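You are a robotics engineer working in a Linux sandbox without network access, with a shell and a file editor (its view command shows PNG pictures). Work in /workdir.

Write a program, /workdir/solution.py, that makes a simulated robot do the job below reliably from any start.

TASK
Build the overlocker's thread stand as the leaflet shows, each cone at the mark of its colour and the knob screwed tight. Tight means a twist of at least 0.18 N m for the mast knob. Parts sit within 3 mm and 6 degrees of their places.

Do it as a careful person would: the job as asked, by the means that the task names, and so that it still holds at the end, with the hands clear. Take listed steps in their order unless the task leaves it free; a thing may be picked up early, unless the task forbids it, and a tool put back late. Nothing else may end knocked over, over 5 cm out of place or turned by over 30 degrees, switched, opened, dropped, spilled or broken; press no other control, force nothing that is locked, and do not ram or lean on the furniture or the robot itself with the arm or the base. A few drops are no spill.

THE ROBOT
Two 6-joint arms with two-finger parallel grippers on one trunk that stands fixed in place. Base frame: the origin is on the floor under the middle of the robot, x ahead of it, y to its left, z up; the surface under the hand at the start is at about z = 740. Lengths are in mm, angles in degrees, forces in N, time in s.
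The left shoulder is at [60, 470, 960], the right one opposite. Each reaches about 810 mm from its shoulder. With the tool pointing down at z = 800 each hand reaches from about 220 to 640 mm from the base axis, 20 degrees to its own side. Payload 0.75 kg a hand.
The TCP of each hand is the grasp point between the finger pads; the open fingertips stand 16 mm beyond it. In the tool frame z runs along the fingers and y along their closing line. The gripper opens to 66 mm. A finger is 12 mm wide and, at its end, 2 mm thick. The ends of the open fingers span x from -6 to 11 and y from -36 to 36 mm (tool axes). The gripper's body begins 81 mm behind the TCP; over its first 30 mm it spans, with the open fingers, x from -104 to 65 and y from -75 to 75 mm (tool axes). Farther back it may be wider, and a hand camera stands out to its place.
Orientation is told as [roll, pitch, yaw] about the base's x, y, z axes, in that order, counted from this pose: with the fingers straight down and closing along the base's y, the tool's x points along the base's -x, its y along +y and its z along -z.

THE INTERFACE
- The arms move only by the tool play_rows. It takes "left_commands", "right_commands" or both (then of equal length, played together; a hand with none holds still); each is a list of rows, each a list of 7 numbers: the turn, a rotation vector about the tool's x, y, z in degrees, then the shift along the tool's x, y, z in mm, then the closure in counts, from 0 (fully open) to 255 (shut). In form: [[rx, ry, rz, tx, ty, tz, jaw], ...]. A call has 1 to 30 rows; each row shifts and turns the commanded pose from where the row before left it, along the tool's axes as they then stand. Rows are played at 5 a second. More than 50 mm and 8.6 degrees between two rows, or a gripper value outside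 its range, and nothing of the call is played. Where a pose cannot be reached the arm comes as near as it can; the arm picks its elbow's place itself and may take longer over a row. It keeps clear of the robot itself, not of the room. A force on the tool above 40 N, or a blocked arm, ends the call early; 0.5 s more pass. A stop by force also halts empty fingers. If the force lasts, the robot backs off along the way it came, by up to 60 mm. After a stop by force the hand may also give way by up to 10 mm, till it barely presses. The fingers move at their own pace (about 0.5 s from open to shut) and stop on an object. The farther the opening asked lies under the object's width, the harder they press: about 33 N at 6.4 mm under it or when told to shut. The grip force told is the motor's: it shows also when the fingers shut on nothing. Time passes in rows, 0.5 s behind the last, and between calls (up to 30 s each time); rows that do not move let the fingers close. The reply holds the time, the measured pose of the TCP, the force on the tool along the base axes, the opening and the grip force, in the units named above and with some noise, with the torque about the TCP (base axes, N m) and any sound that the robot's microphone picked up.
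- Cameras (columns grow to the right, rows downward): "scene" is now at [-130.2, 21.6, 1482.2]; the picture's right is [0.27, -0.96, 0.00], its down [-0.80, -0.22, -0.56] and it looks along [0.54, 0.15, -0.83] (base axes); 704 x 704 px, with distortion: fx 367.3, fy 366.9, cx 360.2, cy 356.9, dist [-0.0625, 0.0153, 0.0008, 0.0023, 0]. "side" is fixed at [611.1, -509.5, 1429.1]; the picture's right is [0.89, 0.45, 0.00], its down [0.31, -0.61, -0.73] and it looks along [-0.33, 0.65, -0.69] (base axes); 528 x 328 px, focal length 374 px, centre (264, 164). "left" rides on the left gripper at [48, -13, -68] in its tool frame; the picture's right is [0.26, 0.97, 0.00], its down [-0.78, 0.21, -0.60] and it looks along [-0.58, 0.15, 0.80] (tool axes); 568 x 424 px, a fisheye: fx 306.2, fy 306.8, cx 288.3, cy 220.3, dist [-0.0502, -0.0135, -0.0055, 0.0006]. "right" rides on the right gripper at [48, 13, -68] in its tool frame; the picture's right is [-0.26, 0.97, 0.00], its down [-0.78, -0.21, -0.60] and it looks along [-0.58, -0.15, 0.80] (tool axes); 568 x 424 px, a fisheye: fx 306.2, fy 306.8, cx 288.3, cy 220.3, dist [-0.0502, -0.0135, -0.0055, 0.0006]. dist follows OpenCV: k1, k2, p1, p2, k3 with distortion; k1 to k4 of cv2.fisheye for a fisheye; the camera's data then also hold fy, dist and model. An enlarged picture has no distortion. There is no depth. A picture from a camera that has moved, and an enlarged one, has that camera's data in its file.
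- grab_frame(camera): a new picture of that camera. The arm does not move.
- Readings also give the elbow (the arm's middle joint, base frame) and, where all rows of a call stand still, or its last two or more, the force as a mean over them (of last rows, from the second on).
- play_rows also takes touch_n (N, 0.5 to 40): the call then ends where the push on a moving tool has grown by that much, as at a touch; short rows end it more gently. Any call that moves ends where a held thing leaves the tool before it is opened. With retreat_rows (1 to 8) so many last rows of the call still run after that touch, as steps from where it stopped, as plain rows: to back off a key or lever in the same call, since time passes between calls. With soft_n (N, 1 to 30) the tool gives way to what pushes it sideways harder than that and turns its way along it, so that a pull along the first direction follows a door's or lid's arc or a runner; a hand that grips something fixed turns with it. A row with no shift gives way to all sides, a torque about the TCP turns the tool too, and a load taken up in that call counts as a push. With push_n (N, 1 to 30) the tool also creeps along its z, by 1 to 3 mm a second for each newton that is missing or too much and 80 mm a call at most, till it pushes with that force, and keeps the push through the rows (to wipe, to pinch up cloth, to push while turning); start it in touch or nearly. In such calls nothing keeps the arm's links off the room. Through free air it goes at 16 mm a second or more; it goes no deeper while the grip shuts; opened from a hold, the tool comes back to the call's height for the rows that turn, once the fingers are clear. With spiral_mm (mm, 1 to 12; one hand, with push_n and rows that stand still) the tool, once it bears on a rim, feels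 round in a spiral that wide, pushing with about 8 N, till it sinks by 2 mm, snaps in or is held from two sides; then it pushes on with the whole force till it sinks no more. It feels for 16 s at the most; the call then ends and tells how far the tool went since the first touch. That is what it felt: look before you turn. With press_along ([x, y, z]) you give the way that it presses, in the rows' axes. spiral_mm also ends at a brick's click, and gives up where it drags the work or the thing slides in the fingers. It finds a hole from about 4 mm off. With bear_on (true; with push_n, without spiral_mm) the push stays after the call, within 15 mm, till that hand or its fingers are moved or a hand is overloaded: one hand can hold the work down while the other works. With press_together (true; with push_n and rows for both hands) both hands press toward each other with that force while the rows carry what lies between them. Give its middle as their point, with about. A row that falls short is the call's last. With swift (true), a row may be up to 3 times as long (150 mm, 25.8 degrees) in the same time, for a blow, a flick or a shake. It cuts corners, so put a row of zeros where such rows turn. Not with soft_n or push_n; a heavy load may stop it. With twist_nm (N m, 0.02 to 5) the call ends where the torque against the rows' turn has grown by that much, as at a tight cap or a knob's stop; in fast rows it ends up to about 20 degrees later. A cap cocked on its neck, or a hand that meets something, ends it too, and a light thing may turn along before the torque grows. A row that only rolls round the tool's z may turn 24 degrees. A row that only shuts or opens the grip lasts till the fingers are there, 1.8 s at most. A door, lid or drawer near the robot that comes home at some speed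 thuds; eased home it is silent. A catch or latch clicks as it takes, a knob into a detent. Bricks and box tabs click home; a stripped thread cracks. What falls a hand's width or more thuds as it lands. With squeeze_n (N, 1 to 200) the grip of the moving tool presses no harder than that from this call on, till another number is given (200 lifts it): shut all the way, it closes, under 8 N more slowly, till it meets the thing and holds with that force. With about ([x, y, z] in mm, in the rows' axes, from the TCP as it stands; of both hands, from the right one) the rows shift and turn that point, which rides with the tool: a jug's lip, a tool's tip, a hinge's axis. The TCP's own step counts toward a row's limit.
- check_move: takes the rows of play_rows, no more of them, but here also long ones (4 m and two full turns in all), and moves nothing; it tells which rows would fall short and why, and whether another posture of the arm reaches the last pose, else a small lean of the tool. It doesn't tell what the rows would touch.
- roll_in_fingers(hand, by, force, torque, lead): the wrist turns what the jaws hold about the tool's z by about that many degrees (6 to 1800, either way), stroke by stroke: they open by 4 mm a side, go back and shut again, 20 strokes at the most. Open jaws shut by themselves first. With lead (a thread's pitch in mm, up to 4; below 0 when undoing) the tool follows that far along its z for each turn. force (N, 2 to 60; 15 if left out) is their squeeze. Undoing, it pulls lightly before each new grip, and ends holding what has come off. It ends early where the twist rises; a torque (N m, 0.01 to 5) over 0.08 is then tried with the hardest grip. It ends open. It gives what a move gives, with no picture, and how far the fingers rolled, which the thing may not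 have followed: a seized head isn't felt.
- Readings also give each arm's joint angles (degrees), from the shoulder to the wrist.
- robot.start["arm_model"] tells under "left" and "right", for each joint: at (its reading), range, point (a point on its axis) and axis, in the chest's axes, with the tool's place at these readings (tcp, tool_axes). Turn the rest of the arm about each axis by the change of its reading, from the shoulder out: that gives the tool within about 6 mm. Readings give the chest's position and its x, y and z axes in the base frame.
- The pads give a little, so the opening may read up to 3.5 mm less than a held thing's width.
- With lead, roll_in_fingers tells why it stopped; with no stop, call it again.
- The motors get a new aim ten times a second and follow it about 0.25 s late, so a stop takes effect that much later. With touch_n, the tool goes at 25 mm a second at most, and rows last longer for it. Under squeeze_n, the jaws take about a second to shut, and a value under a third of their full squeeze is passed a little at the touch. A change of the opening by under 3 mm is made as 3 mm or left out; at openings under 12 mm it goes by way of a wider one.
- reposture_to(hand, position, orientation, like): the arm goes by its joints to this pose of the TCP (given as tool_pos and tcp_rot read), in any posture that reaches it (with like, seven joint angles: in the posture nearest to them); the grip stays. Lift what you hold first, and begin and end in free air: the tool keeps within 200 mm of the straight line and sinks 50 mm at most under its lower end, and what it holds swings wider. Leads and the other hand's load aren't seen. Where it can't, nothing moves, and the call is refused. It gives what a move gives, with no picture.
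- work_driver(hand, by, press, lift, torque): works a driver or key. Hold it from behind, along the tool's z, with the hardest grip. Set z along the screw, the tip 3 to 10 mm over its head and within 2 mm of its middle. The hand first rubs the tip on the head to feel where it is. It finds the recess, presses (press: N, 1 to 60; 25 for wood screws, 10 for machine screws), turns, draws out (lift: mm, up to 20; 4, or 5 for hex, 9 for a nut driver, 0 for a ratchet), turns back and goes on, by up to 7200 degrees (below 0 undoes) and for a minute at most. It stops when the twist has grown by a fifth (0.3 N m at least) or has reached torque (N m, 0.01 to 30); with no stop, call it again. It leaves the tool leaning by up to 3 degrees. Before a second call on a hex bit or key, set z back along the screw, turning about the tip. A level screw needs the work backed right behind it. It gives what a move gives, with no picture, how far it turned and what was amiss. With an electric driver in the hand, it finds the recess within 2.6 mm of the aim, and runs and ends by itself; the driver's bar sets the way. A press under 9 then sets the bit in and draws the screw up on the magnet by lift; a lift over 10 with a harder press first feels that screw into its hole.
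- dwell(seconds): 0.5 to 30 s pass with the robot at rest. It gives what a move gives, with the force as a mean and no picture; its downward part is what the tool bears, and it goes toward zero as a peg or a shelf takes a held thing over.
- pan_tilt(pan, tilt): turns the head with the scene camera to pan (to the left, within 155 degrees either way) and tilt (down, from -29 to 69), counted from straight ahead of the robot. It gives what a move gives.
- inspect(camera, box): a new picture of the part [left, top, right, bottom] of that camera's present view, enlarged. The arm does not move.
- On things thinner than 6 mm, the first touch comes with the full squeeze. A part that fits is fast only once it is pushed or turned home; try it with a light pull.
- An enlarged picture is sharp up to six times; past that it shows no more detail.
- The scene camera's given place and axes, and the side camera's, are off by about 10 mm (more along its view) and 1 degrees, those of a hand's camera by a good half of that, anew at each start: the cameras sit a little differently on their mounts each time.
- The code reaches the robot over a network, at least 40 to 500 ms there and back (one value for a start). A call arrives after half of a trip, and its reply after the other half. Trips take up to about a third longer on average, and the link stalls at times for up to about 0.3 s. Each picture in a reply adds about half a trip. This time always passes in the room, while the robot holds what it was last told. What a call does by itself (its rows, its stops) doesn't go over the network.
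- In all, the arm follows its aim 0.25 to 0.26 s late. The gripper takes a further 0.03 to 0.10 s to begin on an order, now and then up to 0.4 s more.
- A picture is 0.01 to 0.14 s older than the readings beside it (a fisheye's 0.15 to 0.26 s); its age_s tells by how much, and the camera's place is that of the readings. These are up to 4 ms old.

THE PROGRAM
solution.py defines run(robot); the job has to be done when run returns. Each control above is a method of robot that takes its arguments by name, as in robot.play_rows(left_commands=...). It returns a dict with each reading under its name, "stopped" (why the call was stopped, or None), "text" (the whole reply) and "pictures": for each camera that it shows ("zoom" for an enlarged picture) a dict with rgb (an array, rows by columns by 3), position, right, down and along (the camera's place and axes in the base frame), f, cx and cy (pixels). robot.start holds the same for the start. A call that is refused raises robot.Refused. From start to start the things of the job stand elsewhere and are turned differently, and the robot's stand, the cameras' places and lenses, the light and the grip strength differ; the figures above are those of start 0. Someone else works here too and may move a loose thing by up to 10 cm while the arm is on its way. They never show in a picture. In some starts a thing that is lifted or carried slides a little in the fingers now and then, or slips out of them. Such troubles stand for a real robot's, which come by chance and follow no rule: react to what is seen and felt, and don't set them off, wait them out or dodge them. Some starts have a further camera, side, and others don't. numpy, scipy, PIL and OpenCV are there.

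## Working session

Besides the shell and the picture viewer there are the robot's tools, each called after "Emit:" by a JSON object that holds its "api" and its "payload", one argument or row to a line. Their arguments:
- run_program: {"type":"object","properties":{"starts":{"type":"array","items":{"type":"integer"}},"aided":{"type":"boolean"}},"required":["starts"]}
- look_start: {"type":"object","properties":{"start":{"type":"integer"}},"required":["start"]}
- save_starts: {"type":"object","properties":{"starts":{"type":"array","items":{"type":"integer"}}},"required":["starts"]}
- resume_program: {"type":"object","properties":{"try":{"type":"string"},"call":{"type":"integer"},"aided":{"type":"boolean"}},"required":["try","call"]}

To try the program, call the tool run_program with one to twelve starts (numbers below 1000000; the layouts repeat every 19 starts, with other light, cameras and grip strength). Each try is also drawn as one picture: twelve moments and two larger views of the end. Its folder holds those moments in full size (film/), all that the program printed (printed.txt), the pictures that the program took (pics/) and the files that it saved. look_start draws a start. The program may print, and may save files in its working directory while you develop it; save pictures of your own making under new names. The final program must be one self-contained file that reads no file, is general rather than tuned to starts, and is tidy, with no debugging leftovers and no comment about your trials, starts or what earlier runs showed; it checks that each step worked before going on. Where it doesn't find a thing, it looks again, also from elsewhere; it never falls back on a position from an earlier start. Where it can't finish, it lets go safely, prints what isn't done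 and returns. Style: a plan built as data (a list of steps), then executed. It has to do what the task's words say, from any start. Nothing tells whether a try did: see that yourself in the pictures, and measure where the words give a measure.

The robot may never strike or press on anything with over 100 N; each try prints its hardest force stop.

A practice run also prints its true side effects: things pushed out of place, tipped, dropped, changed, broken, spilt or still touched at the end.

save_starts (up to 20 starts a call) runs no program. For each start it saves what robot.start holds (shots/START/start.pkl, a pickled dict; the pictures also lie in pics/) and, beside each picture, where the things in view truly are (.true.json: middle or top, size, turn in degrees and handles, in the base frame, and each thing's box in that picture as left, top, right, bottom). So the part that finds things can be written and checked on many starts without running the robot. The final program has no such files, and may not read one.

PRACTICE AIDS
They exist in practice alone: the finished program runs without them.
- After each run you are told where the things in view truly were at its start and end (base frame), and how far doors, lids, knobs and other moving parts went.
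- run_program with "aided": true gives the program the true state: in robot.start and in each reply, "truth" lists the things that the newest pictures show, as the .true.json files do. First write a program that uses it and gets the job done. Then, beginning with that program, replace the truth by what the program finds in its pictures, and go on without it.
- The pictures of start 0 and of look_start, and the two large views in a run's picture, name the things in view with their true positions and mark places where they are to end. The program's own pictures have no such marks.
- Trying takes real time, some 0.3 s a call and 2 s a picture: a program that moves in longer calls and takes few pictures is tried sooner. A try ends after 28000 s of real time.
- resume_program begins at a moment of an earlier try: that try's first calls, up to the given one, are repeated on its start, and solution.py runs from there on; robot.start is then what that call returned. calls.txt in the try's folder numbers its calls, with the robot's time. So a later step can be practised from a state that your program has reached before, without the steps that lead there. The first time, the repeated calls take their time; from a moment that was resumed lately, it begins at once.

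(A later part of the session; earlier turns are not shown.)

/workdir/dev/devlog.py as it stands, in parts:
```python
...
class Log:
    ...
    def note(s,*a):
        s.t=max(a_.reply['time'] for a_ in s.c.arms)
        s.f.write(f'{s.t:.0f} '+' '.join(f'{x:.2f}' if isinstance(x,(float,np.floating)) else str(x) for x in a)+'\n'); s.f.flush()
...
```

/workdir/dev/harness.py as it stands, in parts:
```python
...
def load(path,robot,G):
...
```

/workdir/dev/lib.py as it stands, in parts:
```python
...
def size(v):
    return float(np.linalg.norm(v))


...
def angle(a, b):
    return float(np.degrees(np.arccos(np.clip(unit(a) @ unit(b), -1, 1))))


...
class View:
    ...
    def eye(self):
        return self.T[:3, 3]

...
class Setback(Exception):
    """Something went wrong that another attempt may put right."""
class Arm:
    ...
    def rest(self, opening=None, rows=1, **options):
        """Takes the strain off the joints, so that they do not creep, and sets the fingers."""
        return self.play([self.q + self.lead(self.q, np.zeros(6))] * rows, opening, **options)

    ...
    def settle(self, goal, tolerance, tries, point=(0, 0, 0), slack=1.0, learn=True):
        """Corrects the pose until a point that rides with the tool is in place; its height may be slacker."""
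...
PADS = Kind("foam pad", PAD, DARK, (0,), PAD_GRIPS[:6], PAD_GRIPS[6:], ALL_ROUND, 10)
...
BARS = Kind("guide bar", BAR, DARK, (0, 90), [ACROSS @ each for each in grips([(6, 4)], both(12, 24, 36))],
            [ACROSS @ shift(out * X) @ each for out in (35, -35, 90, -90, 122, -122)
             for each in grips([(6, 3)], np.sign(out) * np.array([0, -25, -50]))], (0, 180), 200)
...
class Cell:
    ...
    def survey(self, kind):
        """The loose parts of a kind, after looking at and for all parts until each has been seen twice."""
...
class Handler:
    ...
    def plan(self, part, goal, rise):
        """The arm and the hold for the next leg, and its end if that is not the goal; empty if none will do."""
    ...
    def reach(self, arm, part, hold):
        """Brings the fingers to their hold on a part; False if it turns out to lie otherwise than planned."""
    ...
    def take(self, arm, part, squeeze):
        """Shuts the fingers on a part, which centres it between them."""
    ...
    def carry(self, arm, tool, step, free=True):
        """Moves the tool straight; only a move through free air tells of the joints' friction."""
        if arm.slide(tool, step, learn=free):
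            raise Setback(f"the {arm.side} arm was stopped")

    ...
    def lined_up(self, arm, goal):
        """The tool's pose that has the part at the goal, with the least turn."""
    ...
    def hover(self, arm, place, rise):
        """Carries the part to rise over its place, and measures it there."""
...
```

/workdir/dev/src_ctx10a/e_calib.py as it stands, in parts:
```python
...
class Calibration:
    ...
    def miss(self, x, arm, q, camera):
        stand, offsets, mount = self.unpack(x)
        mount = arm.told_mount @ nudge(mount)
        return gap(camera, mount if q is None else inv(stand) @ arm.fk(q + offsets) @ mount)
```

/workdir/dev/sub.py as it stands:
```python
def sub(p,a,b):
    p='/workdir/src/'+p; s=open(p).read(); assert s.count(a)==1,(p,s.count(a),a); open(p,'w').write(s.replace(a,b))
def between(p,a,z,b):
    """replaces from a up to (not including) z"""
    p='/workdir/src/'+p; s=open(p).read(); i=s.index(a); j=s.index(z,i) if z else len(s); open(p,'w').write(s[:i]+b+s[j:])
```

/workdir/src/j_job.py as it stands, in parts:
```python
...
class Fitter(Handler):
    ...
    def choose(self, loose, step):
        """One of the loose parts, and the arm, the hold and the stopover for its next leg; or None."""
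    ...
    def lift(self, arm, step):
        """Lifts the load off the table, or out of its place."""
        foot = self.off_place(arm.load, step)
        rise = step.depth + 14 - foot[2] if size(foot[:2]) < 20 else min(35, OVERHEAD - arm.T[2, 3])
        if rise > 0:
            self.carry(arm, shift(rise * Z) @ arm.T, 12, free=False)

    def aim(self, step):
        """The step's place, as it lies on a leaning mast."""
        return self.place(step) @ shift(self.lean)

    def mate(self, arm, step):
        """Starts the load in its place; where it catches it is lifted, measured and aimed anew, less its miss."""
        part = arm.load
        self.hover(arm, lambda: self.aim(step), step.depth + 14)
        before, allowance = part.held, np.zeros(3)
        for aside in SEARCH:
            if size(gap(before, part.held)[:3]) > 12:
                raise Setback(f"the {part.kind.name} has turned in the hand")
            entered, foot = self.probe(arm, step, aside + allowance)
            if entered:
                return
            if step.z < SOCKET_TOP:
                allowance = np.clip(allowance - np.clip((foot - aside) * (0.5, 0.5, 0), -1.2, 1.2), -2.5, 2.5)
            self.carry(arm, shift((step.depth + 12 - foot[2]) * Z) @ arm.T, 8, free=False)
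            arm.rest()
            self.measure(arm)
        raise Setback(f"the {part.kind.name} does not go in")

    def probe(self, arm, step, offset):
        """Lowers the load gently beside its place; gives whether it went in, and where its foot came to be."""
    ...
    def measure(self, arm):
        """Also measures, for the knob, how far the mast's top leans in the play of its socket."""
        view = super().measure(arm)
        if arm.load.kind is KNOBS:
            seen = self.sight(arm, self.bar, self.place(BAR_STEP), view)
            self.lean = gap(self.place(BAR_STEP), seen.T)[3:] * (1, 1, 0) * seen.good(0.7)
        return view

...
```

```bash
cd /workdir/dev; python3 - <<'E'
from sub import *
f='j_job.py'
between(f,'    def probe(self, arm, step, offset):','    def measure(self, arm):','''    def probe(self, arm, step, offset):
        """Lowers the load gently beside its place; gives whether it went in, and where its foot came to be.

        A pad that yields is pushed on, to tell sinking from tipping; a bar caught on the tenon is eased and re-aimed.
        """
        def push(depth, aside=np.zeros(3)):
            self.carry(arm, shift(self.scene.stand[:3, :3] @ aside - depth * Z) @ mouth, 3, free=False)
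            self.measure(arm)
            return (inv(self.aim(step)) @ arm.T @ arm.load.held)[:3, 2:].T

        mouth = shift(step.depth * Z) @ self.lined_up(arm, self.aim(step) @ shift(offset))
        for height in (7, 4):
            self.carry(arm, shift(height * Z) @ mouth, 6)
        if arm.settle(shift(3 * Z) @ mouth, 0.8, 3, arm.load.held[:3, 3], slack=3) > 4:
            raise Setback(f"the {arm.side} arm is held up")
        axis, foot = push(step.test)
        if step.kind is PADS and step.depth - foot[2] > size(foot[:2]) + 2:
            axis, foot = push(step.test + 8)
        elif step.kind is BARS and 8 < step.depth - foot[2] <= step.test - 3:
            self.carry(arm, shift(-8 * Z) @ mouth, 3, free=False)
            axis, foot = push(step.test, foot * (-0.7, -0.7, 0))
        deep = step.depth - foot[2] > step.test + (2 if step.kind is PADS else -3)
        return deep and size(foot[:2]) < 5 and angle(axis, Z) < 12, foot

''')
E
cat > opts.py <<'E'
RESUME='031_start221/ck13.pkl'
STOP=13
def HOOK(c,h,D,G,robot,plan):
    import numpy as np
    shift,inv,Z,rot,pose=G['shift'],G['inv'],G['Z'],G['rot'],G['pose']
    step=plan[13]
    while True:
        part,arm,hold,via=h.choose(c.survey(step.kind),step)
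        if h.reach(arm,part,hold): break
    h.take(arm,part,part.kind.squeeze); h.lift(arm,step); h.hover(arm,lambda:h.aim(step),step.depth+14)
    def foot():
        T=inv(h.aim(step))@arm.T@part.held; return np.r_[T[:3,3],G['gap'](np.eye(4),T)[:3]]
    rng=np.random.default_rng(1)
    for k in range(21):
        off=np.array([[0,0,0],[1.,-1,0],[-.7,.7,0]])[k%3]
        ok,f=h.probe(arm,step,off)
        D.note('EXP',k,off,ok,foot(),arm.force)
        h.carry(arm,h.lined_up(arm,h.aim(step)@shift((0,0,35))),8,free=False); arm.rest(); h.measure(arm)
E
python3 build.py devrun.py
```

```text
(no output)
```

Emit:
{"api": "resume_program", "payload": {
  "try": "031_start221",
  "call": 465,
  "aided": true
}}

```text
start 221: the program ran to its end; ended at 918 s after 192 calls; force stops 0; side effects: ts guide is still touched; picture: runs/034_start221/film.png
truly, at the start (base frame, mm): foam pad middle [494.0, -59.0, 753.0], turned -75.0 degrees; centring insert middle [295.0, -87.0, 769.0], turned 148.0 degrees; yellow overlock cone middle [496.0, 509.0, 801.0], turned 75.0 degrees; foam pad middle [514.0, -151.0, 751.0], turned -179.0 degrees; centring insert middle [292.0, -172.0, 769.0], turned 165.0 degrees; green overlock cone middle [325.0, 677.0, 763.0], turned 30.0 degrees; foam pad middle [375.0, -30.0, 753.0], turned -90.0 degrees; centring insert middle [275.0, 12.0, 769.0], turned -11.0 degrees; red overlock cone middle [468.0, 686.0, 763.0], turned -170.0 degrees; foam pad middle [375.0, -120.0, 753.0], turned -90.0 degrees; centring insert middle [374.0, -202.0, 765.0], turned 98.0 degrees; blue overlock cone middle [307.0, 456.0, 801.0], turned -92.0 degrees; square mast middle [302.0, 204.0, 765.0], turned 175.0 degrees; thread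 guide bar middle [230.0, 205.0, 765.0], turned -90.0 degrees; mast knob middle [241.0, 450.0, 759.0], turned 96.0 degrees; thread stand base middle [407.0, 205.0, 791.0], turned -90.0 degrees
truly, at the end (base frame, mm): foam pad middle [407.0, 157.0, 767.0], turned -150.0 degrees; yellow overlock cone middle [407.0, 328.0, 824.0], turned 60.0 degrees; foam pad middle [407.0, 81.0, 767.0], turned -93.0 degrees; green overlock cone middle [407.0, 253.0, 824.0], turned -43.0 degrees; foam pad middle [408.0, 328.0, 767.0], turned 136.0 degrees; red overlock cone middle [407.0, 156.0, 824.0], turned 135.0 degrees; foam pad middle [407.0, 252.0, 767.0], turned 46.0 degrees; blue overlock cone middle [407.0, 82.0, 824.0], turned -136.0 degrees; square mast middle [407.0, 205.0, 869.0], turned 0.0 degrees; thread guide bar middle [405.0, 204.0, 995.0], turned -90.0 degrees; mast knob middle [241.0, 450.0, 759.0], turned 96.0 degrees; thread stand base middle [407.0, 205.0, 791.0], turned -90.0 degrees; thread stand board middle [342.0, 205.0, 749.0], turned -90.0 degrees; thread stand leaflet middle [632.0, 238.0, 873.0], turned -91.0 degrees; ribbon reel middle [567.0, -510.0, 749.0], turned -75.0 degrees; white sample box left lid wing middle [446.0, -681.0, 741.0], turned to 0.0 degrees (shut 90.0, open 0.0)
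truly, parts that move: white sample box left lid wing turns from 90 (shut) to 0 (open) degrees: 0 at the start, 0 to 0 on the way, 0 at the end
```

```bash
cd /workdir/dev; grep "EXP\|slide 3 by\|slide 30 by" ../runs/034_start221/notes.txt | sed 's/  */ /g' | awk '/slide 30/{l=$0;next} /slide 3 by/{if(l)print l; l=""} {print}' | cut -c1-110
```

```text
724 slide 30 by 2 err [-0.4 -0.7 -0.6] q [ 0 1 -1 3 -1 -5] F [ 0 -1 -8]
738 slide 3 by 20 err [-1. 0.8 0.7] q [ 0 -3 3 0 0 0] F [ 2 -1 5]
738 EXP 0 [0. 0. 0.] True [-0.8 -1. 4.9 -0. 0.1 0.2] [ 1.6 -1. 5.3]
746 slide 3 by 21 err [ 1. -1. 5.2] q [ 0 -5 -3 0 -1 -2] F [ 8 -6 16]
747 slide 3 by 4 err [-0.3 0.4 -1.3] q [ 0 -1 3 0 -3 0] F [-12 9 -5]
748 slide 3 by 8 err [-0.5 -0.5 5.4] q [ 1 -7 0 0 0 2] F [ 12 -10 6]
748 EXP 1 [ 1. -1. 0.] False [-0.6 -0.8 10.7 -0.4 -0.7 0. ] [12.3 -9.8 6.3]
756 slide 3 by 22 err [-0.2 -0.2 0.5] q [ 1 0 -2 -2 2 3] F [ 2 -1 5]
756 EXP 2 [-0.7 0.7 0. ] True [-0.7 -1.2 5.3 0.2 -0.1 0.2] [ 2. -1. 5.3]
763 slide 3 by 20 err [-0.6 0.6 2.7] q [ 0 -4 1 0 1 -1] F [ 2 -1 5]
763 EXP 3 [0. 0. 0.] True [-0.6 -0.9 6.7 -0.1 -0.1 -0.2] [ 1.9 -0.6 5.1]
771 slide 3 by 21 err [-1.3 1.1 -0. ] q [ 0 -2 3 0 1 -1] F [0 1 4]
771 EXP 4 [ 1. -1. 0.] True [-0.6 -1.3 4.5 0.3 0.2 -0.2] [-0.4 0.9 4.4]
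778 slide 30 by 1 err [-0.5 0.2 -0.3] q [0 1 0 0 2 0] F [-11 9 -4]
780 slide 3 by 20 err [ 0.6 -0.5 0.7] q [ 0 1 -3 0 1 0] F [ 1 -1 5]
780 EXP 5 [-0.7 0.7 0. ] True [-0.3 -1. 6. 0.1 -0. 0. ] [ 1.1 -1. 5.4]
786 slide 30 by 1 err [-0.1 -0.1 0.3] q [ 1 0 -1 -1 1 1] F [ 6 -3 4]
789 slide 3 by 20 err [-0.2 -0.3 2.4] q [ 1 -2 -2 0 2 0] F [ 0 -1 6]
789 EXP 6 [0. 0. 0.] True [-0.3 -1.9 6.5 -0.1 -0.1 -0.1] [ 0.3 -1.2 5.5]
797 slide 30 by 1 err [ 0.1 -0.1 -1.6] q [-1 2 0 2 0 -1] F [ 15 -10 2]
799 slide 3 by 18 err [-0.6 1. 0.8] q [ 1 -4 4 -2 -2 1] F [1 0 4]
799 EXP 7 [ 1. -1. 0.] True [ 0.7 -1.6 5.7 0.1 -0.3 -0. ] [ 1.3 -0.2 3.9]
805 slide 30 by 3 err [-0.2 0.6 -0.2] q [ 0 -1 2 0 -2 0] F [ 1 -2 5]
807 slide 3 by 20 err [ 2. -0.9 5. ] q [-1 -3 -6 0 1 0] F [ 6 -5 15]
809 slide 3 by 5 err [-0.2 0.7 -1.1] q [-1 0 2 2 0 0] F [ 1 -2 -8]
810 slide 3 by 8 err [1. 0.6 4.8] q [-2 -6 -1 2 -1 -1] F [ 11 -10 11]
810 EXP 8 [-0.7 0.7 0. ] False [-0.9 0.8 9.5 -0.6 -0.4 0.1] [ 10.9 -10. 11.1]
818 slide 3 by 20 err [ 1.6 -1.9 5.2] q [ 1 -2 -7 -1 2 1] F [ 7 -5 16]
819 slide 3 by 5 err [ 0.3 -0.7 0.5] q [ 1 1 -2 -1 0 1] F [ 0 0 -7]
821 slide 3 by 10 err [-0.2 -0.3 5.1] q [ 1 -7 0 -1 -1 1] F [ 13 -11 6]
821 EXP 9 [0. 0. 0.] False [-1.1 0.5 10. -0.4 -0.6 -0. ] [ 13.4 -10.9 6.5]
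827 slide 30 by 2 err [ 0.1 -0.2 0.1] q [ 0 0 -1 -1 0 -1] F [ 2 0 -8]
829 slide 3 by 20 err [ 2.4 -1.7 15.9] q [ 1 -15 -8 -2 0 -1] F [ 9 -7 23]
829 EXP 10 [ 1. -1. 0.] False [ 4.3 -4.6 22.3 -1.3 -2.1 -0.3] [ 8.6 -6.6 23.3]
836 slide 3 by 22 err [ 2.3 -1.4 15.8] q [ 1 -15 -8 -3 1 1] F [ 9 -6 23]
836 EXP 11 [-0.7 0.7 0. ] False [ 1.7 -2.4 22.1 -1.3 -1.9 -0. ] [ 8.7 -6.2 23.4]
844 slide 30 by 1 err [-0.2 -0.2 0.1] q [ 0 0 -1 1 1 -1] F [11 -9 -1]
846 slide 3 by 20 err [-0.8 0.3 2.3] q [ 0 -4 2 1 -1 -2] F [1 0 4]
846 EXP 12 [0. 0. 0.] True [-0.7 -1.3 6.9 -0.2 -0.1 -0.1] [ 1.2 -0.1 4.1]
853 slide 3 by 21 err [ 2.8 -2.7 16.2] q [ 1 -13 -12 -1 3 3] F [ 9 -7 26]
853 EXP 13 [ 1. -1. 0.] False [ 3.9 -5.5 22.4 -1.4 -1.8 0.2] [ 9.1 -7. 25.7]
860 slide 3 by 20 err [-0.2 -0.3 2.2] q [-1 -2 -1 2 1 0] F [ 2 -1 5]
860 EXP 14 [-0.7 0.7 0. ] True [-1.2 -1.1 6.2 -0.3 0. 0. ] [ 1.8 -1. 4.8]
868 slide 3 by 21 err [ 1.3 -1.9 4.9] q [ 1 0 -10 1 6 0] F [10 -8 16]
869 slide 3 by 5 err [-0.4 -0.4 -2.3] q [ 1 3 1 -1 -1 1] F [ 2 -1 -9]
870 slide 3 by 7 err [ 0.2 -0.9 5. ] q [ 1 -4 -4 -1 3 1] F [ 13 -11 6]
870 EXP 15 [0. 0. 0.] False [-0.6 -0. 9.7 -0.3 -0.4 0. ] [ 12.7 -10.7 6.4]
878 slide 3 by 21 err [ 2.6 -2.2 5.3] q [ 0 0 -11 0 4 0] F [ 8 -8 18]
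879 slide 3 by 5 err [ 0.4 -0.3 -0.5] q [ 0 2 -2 0 1 0] F [-1 0 -7]
881 slide 3 by 9 err [ 1.3 -0.2 -2.7] q [-1 4 -1 1 -1 -1] F [ 13 -10 1]
881 EXP 16 [ 1. -1. 0.] True [-0.3 0.7 2.2 0.3 0.3 -0.1] [ 12.8 -10.4 1. ]
888 slide 30 by 2 err [ 0. 0.8 -0.1] q [-1 -2 3 -1 -2 3] F [ 2 -3 -7]
890 slide 3 by 20 err [ 0.5 -0.4 3.9] q [ 0 -3 -4 1 3 -1] F [1 0 4]
890 EXP 17 [-0.7 0.7 0. ] True [-0.2 -1.2 8.4 -0.2 -0.2 -0. ] [ 1.4 -0.2 4.5]
896 slide 30 by 2 err [0.3 0.3 1. ] q [ 1 -1 -1 -3 0 5] F [1 1 3]
899 slide 3 by 21 err [ 1.4 -2.2 5.3] q [ 1 -2 -7 0 1 0] F [10 -8 18]
900 slide 3 by 5 err [ 1.6 -1.3 1.6] q [-1 0 -4 2 -2 -2] F [-4 1 -7]
902 slide 3 by 12 err [ 0.1 0.4 -0.6] q [-1 1 0 2 1 -3] F [ 11 -10 2]
902 EXP 18 [0. 0. 0.] True [-1.2 1.3 4. 0. 0.3 -0.2] [ 11. -10.5 1.7]
909 slide 3 by 21 err [0.7 1.2 1.5] q [-2 -1 -1 1 2 -5] F [ 1 -2 5]
909 EXP 19 [ 1. -1. 0.] True [ 1.5 -1.3 6.1 -0.2 0.2 -0.2] [ 1.1 -1.6 5.4]
916 slide 3 by 20 err [ 3.1 -1.9 15.3] q [ 0 -13 -10 -2 0 3] F [ 8 -7 24]
916 EXP 20 [-0.7 0.7 0. ] False [ 2.6 -2.8 22. -1.3 -1.9 0.3] [ 7.8 -7.1 23.7]
```

```bash
cd /workdir/dev; python3 - <<'E'
from sub import *
f='j_job.py'
between(f,'    def probe(self, arm, step, offset):','    def measure(self, arm):','''    def probe(self, arm, step, offset):
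        """Lowers the load gently at an offset from its place; gives whether it went in, and where its foot is.

        A pad that yields is pushed farther, as one that tips on the spindle yields at first too.
        """
        def push(depth):
            self.carry(arm, shift(-depth * Z) @ mouth, 3, free=False)
            self.measure(arm)
            return (inv(self.aim(step)) @ arm.T @ arm.load.held)[:3, 2:].T

        mouth = shift(step.depth * Z) @ self.lined_up(arm, self.aim(step) @ shift(offset))
        for height in (7, 4):
            self.carry(arm, shift(height * Z) @ mouth, 6)
        if arm.settle(shift(3 * Z) @ mouth, 0.8, 3, arm.load.held[:3, 3], slack=3) > 4:
            raise Setback(f"the {arm.side} arm is held up")
        axis, foot = push(step.test)
        if step.kind is PADS and step.depth - foot[2] > size(foot[:2]) + 2:
            axis, foot = push(step.test + 8)
        deep = step.depth - foot[2] > step.test + (2 if step.kind is PADS else -3)
        return deep and size(foot[:2]) < 5 and angle(axis, Z) < 12, foot

''')
sub(f,'''        """Starts the load in its place; where it catches it is lifted, measured and aimed anew, less its miss."""
''','''        """Starts the load in its place; where it catches it is lifted, measured and aimed anew.

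        The new aim allows for the miss, except on the mast, which gives way with what lands on it.
        """
''')
E
echo "STOP=99" > opts.py; python3 build.py; awk 'length>120{print FILENAME": "FNR": "length}' ../src/*.py; cat build.py; cat ../src/a_geom.py ../src/e_calib.py
```

```text
../src/f_scene.py: 25: 122
../src/h_cell.py: 123: 124
../src/i_handling.py: 165: 123
../src/j_job.py: 201: 122
import sys,glob,os
src=''.join(open(f).read() for f in sorted(glob.glob('/workdir/src/*.py')))
open('/workdir/dev/lib.py','w').write(src)
extra=''.join('\n\n'+open('/workdir/dev/'+f).read() for f in sys.argv[1:])
open('/workdir/solution.py','w').write(src.rstrip()+'\n'+extra)
"""Builds the overlocker's thread stand: pads, inserts, cones, mast, guide bar, knob.

Lengths are in mm, angles in degrees, poses are 4 x 4 matrices. The arms and cameras are
first calibrated on the stand itself; every part is then measured by fitting its outline
to the edges in the pictures, on the table, in the hand and in its place.
"""
from collections import defaultdict
from contextlib import suppress
from dataclasses import dataclass
from functools import cached_property
from itertools import product

import cv2
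import numpy as np

X, Y, Z = np.eye(3)


# ---------------------------------------------------------------- geometry

def unit(v):
    v = np.asarray(v, float)
    return v / np.maximum(np.linalg.norm(v, axis=-1, keepdims=True), 1e-12)


def size(v):
    return float(np.linalg.norm(v))


def rot(v):
    """The rotation matrix of a rotation vector."""
    return cv2.Rodrigues(np.radians(np.asarray(v, float)))[0]


def rotvec(R):
    v = np.array([R[2, 1] - R[1, 2], R[0, 2] - R[2, 0], R[1, 0] - R[0, 1]]) / 2
    turn = np.arctan2(size(v), (R[0, 0] + R[1, 1] + R[2, 2] - 1) / 2)
    if turn > 3:
        return np.degrees(cv2.Rodrigues(np.ascontiguousarray(R))[0].ravel())
    return np.degrees(turn) * unit(v)


def angle(a, b):
    return float(np.degrees(np.arccos(np.clip(unit(a) @ unit(b), -1, 1))))


def swing(a, b):
    """The least rotation that takes the direction a to b."""
    return rot(unit(np.cross(a, b) + 1e-9 * X) * angle(a, b))


def wrap(a, period=360):
    return (a + period / 2) % period - period / 2


def heading(v):
    return float(np.degrees(np.arctan2(v[1], v[0])))


def level(direction):
    """The level unit vector with this heading."""
    return rot(direction * Z)[:, 0]


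def pose(R=np.eye(3), p=(0, 0, 0)):
    T = np.eye(4)
    T[:3, :3], T[:3, 3] = R, p
    return T


def shift(p):
    return pose(p=p)


def inv(T):
    return pose(T[:3, :3].T, -T[:3, :3].T @ T[:3, 3])


def at(T, points):
    return np.asarray(points, float) @ T[:3, :3].T + T[:3, 3]


def nudge(x):
    """The pose of six numbers: a rotation vector and a shift."""
    return pose(rot(x[:3]), x[3:])


def gap(A, B):
    """The six numbers that take the pose A to B, in A's axes."""
    D = inv(A) @ B
    return np.r_[rotvec(D[:3, :3]), D[:3, 3]]


def between(A, B, share):
    return A @ nudge(gap(A, B) * share)


def turned(T, R, centre):
    """The pose T turned by R about a point."""
    return pose(R, centre - R @ centre) @ T


def jacobian(function, x, step=0.01):
    value = function(x)
    return value, np.array([function(x + step * e) - value for e in np.eye(len(x))]).T / step


def grid(*axes):
    return np.array(list(product(*axes)), float)


def span(reach, step):
    return np.arange(-reach, reach + step / 2, step)


# ---------------------------------------------------------------- calibration

def top_view(view, z, corner, shape, step, image=None):
    """The picture as it lies on the level z, and the places of its cells."""
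    cells = np.moveaxis(np.mgrid[:shape[0], :shape[1]], 0, -1) * step + corner
    places = np.concatenate([cells, np.full(cells.shape[:2] + (1,), z)], -1)
    return view.sample(view.project(places), image), places


def hue_and_chroma(rgb):
    hsv = cv2.cvtColor(np.asarray(rgb, np.float32).reshape(1, -1, 3), cv2.COLOR_RGB2HSV)[0]
    return hsv[:, 0].reshape(rgb.shape[:-1]), hsv[:, 1].reshape(rgb.shape[:-1])


def white_of(view, stand):
    """The colour that the stand's white base has in this picture."""
    points = at(stand, grid((-20, 35), span(140, 10), (0,)))
    points = points[view.shows(points)]
    return np.percentile(view.sample(view.project(points)), 65, axis=0) if len(points) > 8 else None


def find_stand(view):
    """The stand's pose and the colours of its marks, from its row of four marks; or None."""
    picture, places = top_view(view, STAND_HEIGHT, np.array([150, -500]), (300, 600), 2.0)
    chroma = hue_and_chroma(picture / np.median(picture, axis=(0, 1)))[1] * view.shows(places)
    marked = cv2.GaussianBlur(cv2.morphologyEx(chroma, cv2.MORPH_TOPHAT, np.ones((11, 11))), (0, 0), 2)
    marked *= cv2.GaussianBlur(picture.mean(2), (0, 0), 7)
    gaps = np.convolve(SPINDLES, [0.5, 0.5], "valid")
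    options = []
    for yaw in range(-90, 90, 2):
        moved = [cv2.warpAffine(marked, np.c_[np.eye(2), -y / 2 * level(yaw + 90)[1::-1]], marked.shape[::-1])
                 for y in (*SPINDLES, *gaps)]
        merit = np.min(moved[:4], axis=0) - np.max(moved[4:], axis=0)
        options.append((merit.max(), yaw, places.reshape(-1, 3)[merit.argmax()]))
    _, yaw, middle = max(options, key=lambda option: option[0])
    found = []
    for turn in (yaw, yaw + 180):
        T = pose(rot(turn * Z), middle - MARKS[0, 0] * level(turn))
        white = white_of(view, T)
        if white is None:
            continue
        hues = hue_and_chroma(view.sample(view.project(at(T, MARKS))) / white)[0]
        colours = [min(HUES, key=lambda name: abs(wrap(hue - HUES[name]))) for hue in hues]
        result = fit([view], lambda eye: stand_outline(eye, colours), T, (1.5, 1.5, 3, 8, 8, 15), 6)
        if result.good(0.45) and len(set(colours)) == 4:
            found.append((result.score, result.T, colours))
    return max(found, key=lambda option: option[0])[1:] if found else None


class Calibration:
    """Finds the stand's pose, the arms' joint offsets and the hand cameras' mounts together."""

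    SPREAD = np.r_[2, 15, 15, 4, np.tile([0.7, 0.7, 1, 2, 2, 4, 0.6, 0.6, 0.6, 6, 6, 6], 2)]
    WOBBLE = np.diag(np.square([0.08, 0.08, 0.08, 0.25, 0.25, 0.25]))

    def __init__(self, arms, seen):
        self.arms = arms
        self.guess = pose(rot(heading(seen[:, 0]) * Z), [*seen[:2, 3], STAND_HEIGHT])
        self.stand = self.guess
        self.x = np.zeros(len(self.SPREAD))
        self.sightings = []

    def unpack(self, x):
        return self.guess @ nudge(np.r_[0, 0, x[:4]]), x[4:10], x[10:]

    def columns(self, arm):
        first = 4 + 12 * self.arms.index(arm)
        return np.r_[:4, first:first + 12]

    def add(self, arm, q, camera, information):
        """Takes in a camera pose measured against the stand, or against the fingers if q is None."""
        weight = np.linalg.solve(np.eye(6) + information @ self.WOBBLE, information)
        self.sightings.append((arm, q, camera, weight))
        del self.sightings[24:-16]
        for _ in range(4):
            normal, slope = np.diag(1 / self.SPREAD ** 2), self.x / self.SPREAD ** 2
            for sighting in self.sightings:
                columns = self.columns(sighting[0])
                miss, J = jacobian(lambda x: self.miss(x, *sighting[:3]), self.x[columns])
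                weight = sighting[3] / (1 + miss @ sighting[3] @ miss / 40)
                normal[np.ix_(columns, columns)] += J.T @ weight @ J
                slope[columns] += J.T @ weight @ miss
            step = np.linalg.solve(normal, slope)
            self.x = self.x - step
            if np.abs(step).max() < 0.1:
                break
        for each in self.arms:
            self.stand, each.offsets, mount = self.unpack(self.x[self.columns(each)])
            each.mount = each.told_mount @ nudge(mount)

    def miss(self, x, arm, q, camera):
        stand, offsets, mount = self.unpack(x)
        mount = arm.told_mount @ nudge(mount)
        return gap(camera, mount if q is None else inv(stand) @ arm.fk(q + offsets) @ mount)
```

```bash
cd /workdir; cat src/f_scene.py src/g_parts.py
```

```text
# ---------------------------------------------------------------- the scene

FAR = 40.0


class Scene:
    """Where the stand and the parts are, and how much room that leaves."""

    def __init__(self, stand, colours):
        self.stand, self.colours, self.parts = stand, colours, []
        self.slid = np.eye(4)

    @property
    def base(self):
        """The pose of the stand's base, which may have slid on the board."""
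        return self.stand @ self.slid

    def move_to(self, stand):
        """Takes a better estimate of the stand's pose; the parts go along."""
        for part in self.known():
            part.T = stand @ inv(self.stand) @ part.T
        self.stand = stand

    def fixtures(self):
        return [(POSTS, self.base), (RESTS, self.stand), (WALL, self.stand), (LEAFLET, self.stand @ LEAFLET_POSE), *ROBOT]

    def known(self, but=None):
        return [part for part in self.parts if part.T is not None and not part.holder and part is not but]

    def things(self, but=None):
        return self.fixtures() + [(part.shape, part.T) for part in self.known(but)]

    def ground(self):
        return [(GROUND, self.stand)]


def room(balls, things):
    """How far each set of balls (x, y, z, radius) keeps off the things, up to FAR."""
    centres, radii = balls[..., :3], balls[..., 3]
    least = np.full(radii.shape, FAR)
    low, high = centres.reshape(-1, 3).min(0), centres.reshape(-1, 3).max(0)
    for shape, T in things:
        middle = at(T, shape.middle)
        if size(middle - np.clip(middle, low, high)) < size(shape.half) + radii.max() + FAR:
            local = at(inv(T), centres)
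            near = (np.abs(local - shape.middle) - shape.half).max(-1) < radii + FAR
            least[near] = np.minimum(least[near], shape.distance(local[near]) - radii[near])
    return least.min(-1)


def tool_turn(yaw, tilt=0):
    """The tool pointing down, turned by yaw and leant about its closing line, away from its camera."""
    return rot(yaw * Z) @ rot((180 - tilt) * Y)


def strain(arm, q):
    """How awkward a posture is."""
    return (max(0, 55 - q[2]) / 12) ** 2 + (max(0, 40 - q[4]) / 12) ** 2 + (q[3] / 80) ** 2 + (q[5] / 150) ** 2


def raised(arm, q, lift):
    """The posture with the tool as it is but higher, and drawn in as far as the reach needs."""
    _, wrist, T = arm.skeleton(q)
    reach = wrist + lift * Z - arm.shoulder
    reach[:2] *= min(1, np.sqrt(max(570 ** 2 - reach[2] ** 2, 1)) / size(reach[:2]))
    higher = arm.ik(shift(arm.shoulder + reach - wrist) @ T)
    return higher if higher is not None and np.abs(higher - q).max() < 90 else q - [0, lift / 8, 0, 0, 0, 0]


def route(scene, arm, goal, margin=30.0):
    """The lowest way to a posture, as a list of postures, that keeps well clear of everything between its ends."""
    gripper, things = gripper_balls(max(arm.width, arm.opening)), scene.things() + scene.ground()
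    if arm.load:
        gripper = np.vstack([gripper, as_balls(at(arm.load.held, arm.load.shape.skin))])

    def clear(postures):
        return room(np.array([arm.balls(q, gripper) for q in postures]), things)

    def places(postures):
        return np.array([arm.fk(q)[:3, 3] for q in postures])

    ends = [arm.joints, goal]
    tight, ways = clear(ends) - 2, []
    for lifts in sorted(product((0, 35, 70, 120, 180, 250), repeat=2), key=sum):
        stops = [ends[0], *[raised(arm, q, lift) for q, lift in zip(ends, lifts) if lift], goal]
        postures = [q for a, b in zip(stops, stops[1:]) for q in arm.sweep(a, b, 14)]
        away, free = np.linalg.norm(places(postures)[:, None] - places(ends), axis=-1), clear(postures)
        lack = np.maximum(np.minimum((tight + 0.3 * away).min(1), margin) - free, 0)
        if free.min() >= min(*tight, 5):
            ways.append((lack @ lack + sum(lifts) / 3, stops[1:]))
        if ways and min(cost for cost, _ in ways) <= sum(lifts) / 3:
            break
    if not ways:
        raise Setback(f"the {arm.side} arm has no clear way")
    return min(ways, key=lambda way: way[0])[1]


def vantage(scene, arm, target, distance, tried=(), floor=0):
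    """A posture from which the hand's camera sees a point, turned unlike those tried; or None."""
    sight = arm.mount[:3, :3] @ unit([0, -0.27, 1])
    gripper, things = gripper_balls(OPEN), scene.things() + scene.ground()
    options = []
    for yaw, tilt in grid(range(0, 360, 20), (-25, -10, 5, 20, 35)):
        R = tool_turn(yaw, tilt)
        T = pose(R, target - R @ (distance * sight + arm.mount[:3, 3]))
        q = arm.ik(T)
        if q is not None and T[2, 3] > floor:
            alike = sum(6 * np.exp(-(size(gap(T, arm.fk(other))[:3]) / 55) ** 2) for other in tried)
            travel = np.abs(q - arm.joints).max() / 120
            options.append((strain(arm, q) + (angle(R @ sight, -Z) / 28) ** 2 + alike + travel, q))
    for _, q in sorted(options, key=lambda option: option[0]):
        if room(arm.balls(q, gripper), things) > 25:
            return q
    return None


# ---------------------------------------------------------------- the parts

def grip(height, depth, tilt, offset=3.5):
    """The tool's pose on a part: its fingertips depth beyond the point at this height on the axis."""
    R = tool_turn(0, tilt)
    return pose(R, height * Z - R @ [offset, 0, 16 - depth])


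def grips(holds, tilts, offset=3.5):
    return [grip(height, depth, tilt, offset) for (height, depth), tilt in product(holds, tilts)]


def both(*tilts):
    return [0] + [sign * tilt for tilt in tilts for sign in (1, -1)]


@dataclass(eq=False)
class Kind:
    """What a part looks like and how it is handled. The spare grips do for carrying it, not for fitting it."""

    name: str
    shape: object
    paint: np.ndarray
    leans: tuple
    grips: list
    spare: list
    turns: tuple
    squeeze: float
    colour: str = None

    def width(self, held):
        """How wide the part is between the fingertips."""
        if isinstance(self.shape, Prism):
            return 2 * self.shape.half[0]
        return 2 * self.shape.radius_at(np.clip(at(inv(held), 12 * Z)[2], 2, self.shape.height - 2))

    def outline_in_hand(self, held, opening):
        """The outline from close by: the knob shows the rim of its top, and foam is squashed by the fingers."""
        if self.shape is KNOB:
            return lambda eye: np.vstack([KNOB.outline(eye), arc(KNOB.height * Z, KNOB.radius_at(KNOB.height), 24)])
        give = max(0, 1 - (opening + 2.2) / self.width(held)) if self.shape is PAD else 0
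        squash = np.eye(9)
        squash[:6, :6] -= give * np.kron(np.eye(2), np.outer(held[1, :3], held[1, :3]))
        return lambda eye: self.shape.outline(eye) @ squash


SIGHT = 450.0
ALL_ROUND = tuple(range(0, 360, 15))
PAD_GRIPS = [grip(1.6 + 0.03 * abs(tilt), 0, tilt, 3.5 + 3 * np.sign(tilt))
             for tilt in (-20, -30, -10, 0, -40, 10, -50, 20, 30, 40, 50)]
PADS = Kind("foam pad", PAD, DARK, (0,), PAD_GRIPS[:6], PAD_GRIPS[6:], ALL_ROUND, 10)
INSERTS = Kind("centring insert", INSERT, BRIGHT, (0, 96, 180),
               grips([(19, 7)], both(10, 20, 30, 45, 60)), grips([(19, 7)], both(90, 120, 135)[1:]), ALL_ROUND, 20)
CONES = {colour: Kind(colour + " cone", cone_shape(tint), tint, (0, 96.5),
                      grips([(66, 7)], both(12, 25)) + grips([(54, 8)], both(40, 55, 70, 85)[1:]),
                      grips([(54, 8)], both(100, 115, 130)[1:]), ALL_ROUND, 30, colour)
         for colour, tint in TINTS.items()}
MASTS = Kind("mast", MAST, ANY, (90,), grips([(148, 4), (128, 4)], (-60, -50, -70, -80, -90)),
             grips([(height, 3) for height in (100, 60, 180, 20)], (-90, -65, -115, -40, -140)), (0, 90, 180, 270), 200)
ACROSS = pose(rot(90 * Z))
BARS = Kind("guide bar", BAR, DARK, (0, 90), [ACROSS @ each for each in grips([(6, 4)], both(12, 24, 36))],
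            [ACROSS @ shift(out * X) @ each for out in (35, -35, 90, -90, 122, -122)
             for each in grips([(6, 3)], np.sign(out) * np.array([0, -25, -50]))], (0, 180), 200)
KNOBS = Kind("knob", KNOB, TINTS["red"], (0, 90, 180), grips([(12, 8)], (0,), 0),
             grips([(12, 5)], both(15, 30, 45, 60, 90, 135)[1:]), ALL_ROUND, 200, "red")


@dataclass(eq=False)
class Part:
    """A part at the pose T, which sure pictures in a row have borne out, or held by an arm.

    held is its pose in the tool's frame, which may have been measured since the fingers shut.
    sought counts the looks since it was last sure, and failed lists the poses of the tool
    in which an attempt to take it up came to nothing.
    """

    kind: Kind
    T: np.ndarray = None
    sure: int = 0
    placed: bool = False
    holder: Arm = None
    held: np.ndarray = None
    measured: bool = False
    sought: int = 0
    failed: tuple = ()

    @property
    def shape(self):
        return self.kind.shape

    @property
    def middle(self):
        return at(self.T, self.shape.middle)


def ground_level(scene, points, supports=GROUND):
    """The height of the table, the board, the base or a rest under each point."""
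    local = at(inv(scene.stand), points)[..., None, :2]
    centres, halves = supports.boxes[:, 0], supports.boxes[:, 1]
    over = (np.abs(local - centres[:, :2]) < halves[:, :2]).all(-1)
    return scene.stand[2, 3] + np.where(over, (centres + halves)[:, 2], TABLE_TOP).max(-1)


def laid(scene, shape, R, middle):
    """The pose of a part, turned by R, that rests on the ground under this middle."""
    T = pose(R, middle - R @ shape.middle)
    points = at(T, shape.hull)
    return shift((ground_level(scene, points) - points[:, 2]).max() * Z) @ T


def straddles(scene, shape, T):
    """Whether a part lies over an edge of the ground."""
    return np.ptp(ground_level(scene, at(T, shape.hull))) > 0


def on_table(scene, points):
    x, y, _ = np.moveaxis(at(inv(scene.stand), points), -1, 0)
    return (x > -280) & (x < np.where(np.abs(y) < 235, 135, 330)) & (np.abs(y) < 590)


def looks_like(view, white, kind, T):
    """Whether the picture has the part's colour where the part would be."""
    points = at(T, kind.shape.hull)
    points = points.mean(0) + 0.8 * (points - points.mean(0))
    inside = view.silhouette(points) & (view.depth > size(points.mean(0) - view.eye) - kind.shape.height / 2)
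    around = view.silhouette(at(T, kind.shape.hull), 9) & ~view.silhouette(at(T, kind.shape.hull), 3)
    if inside.sum() < 30 or not around.any():
        return False
    hue, chroma = hue_and_chroma(view.rgb[inside] / white)
    if kind.colour:
        return np.mean((np.abs(wrap(hue - HUES[kind.colour])) < 24) & (chroma > 0.15)) > 0.25
    grey = np.median(view.rgb[inside].mean(1))
    if kind.paint is DARK:
        limit = (0.8 if kind is PADS else 0.92) * np.percentile(view.rgb[around].mean(1), 70)
        return np.median(chroma) < 0.3 and grey < limit
    return np.median(chroma) < 0.3 and grey > 0.35 * np.percentile(view.rgb[::4, ::4], 90)


def fit_resting(scene, view, kind, T, doubt, loose=False):
    """Fits a part that rests near the pose T, at most doubt off it."""
    middle = at(T, kind.shape.middle)
    lean, rise = (12, 4) if loose or straddles(scene, kind.shape, T) else (1.5, 1.5)
    noise = max(0.8 if isinstance(kind.shape, Prism) else 0.5, 0.25 * view.scale(middle))
    seen = fit([view], kind.shape.outline, T, (lean, lean, 10, doubt, doubt, rise),
               max(3.5, doubt * view.scale(middle)), shift(middle), noise)
    if kind is MASTS and abs(seen.T[2, 2]) < 0.5:
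        seen.T = seen.T @ pose(rot(wrap(heading(seen.T[2]), 90) * Z))
    return seen


def overhead(scene, view, height, step):
    """The table from above at a height over the board, the places of its cells, and which of them count."""
    corner = scene.stand[:2, 3] - [290, 600]
    picture, places = top_view(view, scene.stand[2, 3] + BOARD_TOP + height, corner,
                               (int(630 / step), int(1200 / step)), step)
    near = np.linalg.norm(places - view.eye, axis=-1) < SIGHT
    return picture, places, view.shows(places) & on_table(scene, places) & near


def blob_guesses(scene, view, kind):
    """For each spot that stands out in a round part's colour, the ways in which the part may rest there."""
    shape = kind.shape
    picture, places, valid = overhead(scene, view, min(0.8 * shape.height, 35), 3.0)
    stain, weight = np.log(picture + 8) @ kind.paint.astype(np.float32), valid.astype(np.float32)
    narrow, wide = [cv2.GaussianBlur(stain * weight, (0, 0), blur) / (cv2.GaussianBlur(weight, (0, 0), blur) + 1e-3)
                    for blur in (shape.radius / 7, shape.radius / 2)]
    response = (narrow - wide) * cv2.erode(weight, np.ones((5, 5)))
    peaks = (response > (0.07 if kind.colour else 0.04)) & (response == cv2.dilate(response, np.ones((11, 11))))
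    for place in places[peaks][np.argsort(-response[peaks])][:4 if kind.colour else 14]:
        guesses = []
        for lean in kind.leans:
            height = shape.radius if lean % 180 else 0.75 * shape.height
            middle = view.on_level(view.project(place), ground_level(scene, place) + height)[0]
            turns = [rot(yaw * Z) @ rot(lean * Y) for yaw in (ALL_ROUND if lean % 180 else (0,))]
            if not lean and straddles(scene, shape, shift(middle)):
                turns += [rot(16 * scene.stand[:3, :3] @ level(yaw)) for yaw in (0, 90, 180, 270)]
            reach, step = (12 + shape.height / 3.5, 3) if not lean % 180 else (6 + shape.height / 8, 3)
            guesses += [(laid(scene, shape, R, middle), grid(*[span(reach, step)] * 2, (0,))) for R in turns]
        yield guesses


def along_x(kind):
    """The ways in which a long part can lie along the x axis."""
    if kind is MASTS:
        return [rot(flip * Z) @ rot(90 * Y) for flip in (0, 180)]
    return [rot(90 * Z) @ rot(lean * Y) for lean in kind.leans]


def on_rests(scene, kind):
    """The poses of a long part on the pairs of rests."""
    turns = [rot(90 * Z) @ R for R in along_x(kind)[:1 + (kind is MASTS)]]
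    return [scene.stand @ pose(R, (x, 0, RESTS.height + 6) - R @ kind.shape.middle)
            for x in np.unique(RESTS.boxes[:, 0, 0]) for R in turns]


def line_guesses(scene, view, kind):
    """For each pair of rests and each long straight edge, the ways in which a long part may lie there."""
    for T, y in product(on_rests(scene, kind), span(12, 6)):
        yield [(shift(y * Y) @ T, grid(span(6, 1.5), span(2, 2), (0,)))]
    picture, places, valid = overhead(scene, view, 18, 1.0)
    grey = np.clip(picture.mean(2) * 150 / np.median(view.rgb), 0, 255).astype(np.uint8)
    found = cv2.createLineSegmentDetector(quant=1.0).detect(grey)[0]
    ends = [] if found is None else np.clip(found.reshape(-1, 2, 2), 0, np.subtract(grey.shape[::-1], 1))
    lines = [(b - a, (a + b).astype(int) // 2) for a, b in ends if 30 < size(b - a) < 290]
    lines = [(way, cell) for way, cell in lines if valid[cell[1], cell[0]]]
    for way, cell in sorted(lines, key=lambda found: -size(found[0]))[:24]:
        reach = kind.shape.half.max() - size(way) / 2 + 12
        turn = rot(heading(way[::-1]) * Z)
        yield [(shift(rise * Z) @ laid(scene, kind.shape, turn @ R, places[cell[1], cell[0]]),
                grid(span(max(reach, 12), 3), span(16, 2), (0,)) @ turn.T) for R in along_x(kind) for rise in (0, 10)]


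def supported(scene, shape, T):
    """Whether a part in this pose touches the ground or the rests, without sinking into them."""
    points = at(T, shape.hull)
    under = np.maximum(ground_level(scene, points), ground_level(scene, points, RESTS))
    return abs((points[:, 2] - under).min()) < 5


def merit(seen):
    """How far a sighting is to be believed; a part with a short outline or on its side less so."""
    return seen.score + 0.03 * seen.T[2, 2] - 2 / max(seen.count, 1)


def vacant(scene, shape, T):
    """Whether a part in this pose would keep out of the things that are known."""
    points = at(T, shape.middle + 0.9 * (shape.skin - shape.middle))
    things = scene.fixtures() + [(part.shape, part.T) for part in scene.known() if part.sure]
    return room(as_balls(points), things) > -2.5


def search(scene, view, white, kind):
    """The parts of a kind that a view shows and that are not yet known, best first."""
    found = []
    for guesses in (blob_guesses if isinstance(kind.shape, Lathe) else line_guesses)(scene, view, kind):
        rough = sorted((best_shift(view, kind.shape.outline, T, shifts) for T, shifts in guesses), key=merit)
        rough = [guess for guess in rough if guess.score > 0.2 and supported(scene, kind.shape, guess.T)]
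        found += [fit_resting(scene, view, kind, guess.T, 4) for guess in rough[-3:]]
    for seen in sorted(found, key=merit, reverse=True):
        if (convincing(scene, kind, seen) and whole(view, kind, seen) and vacant(scene, kind.shape, seen.T)
                and looks_like(view, white, kind, seen.T)):
            yield seen


def convincing(scene, kind, seen):
    """Whether a fit is good enough for a new find; shadows and the edges of the ground look much like the mast."""
    if kind is not MASTS:
        return merit(seen) > 0.8
    stations = at(seen.T, np.outer((40, 100, 160), Z))[:, None] + 16 * ring(8)
    return merit(seen) > 0.88 and not np.ptp(ground_level(scene, stations), axis=1).all()


def whole(view, kind, seen, share=0.7):
    """Whether most of the part's outline is in sight."""
    return seen.count >= share * len(kind.shape.outline(at(inv(seen.T), view.eye)))
```

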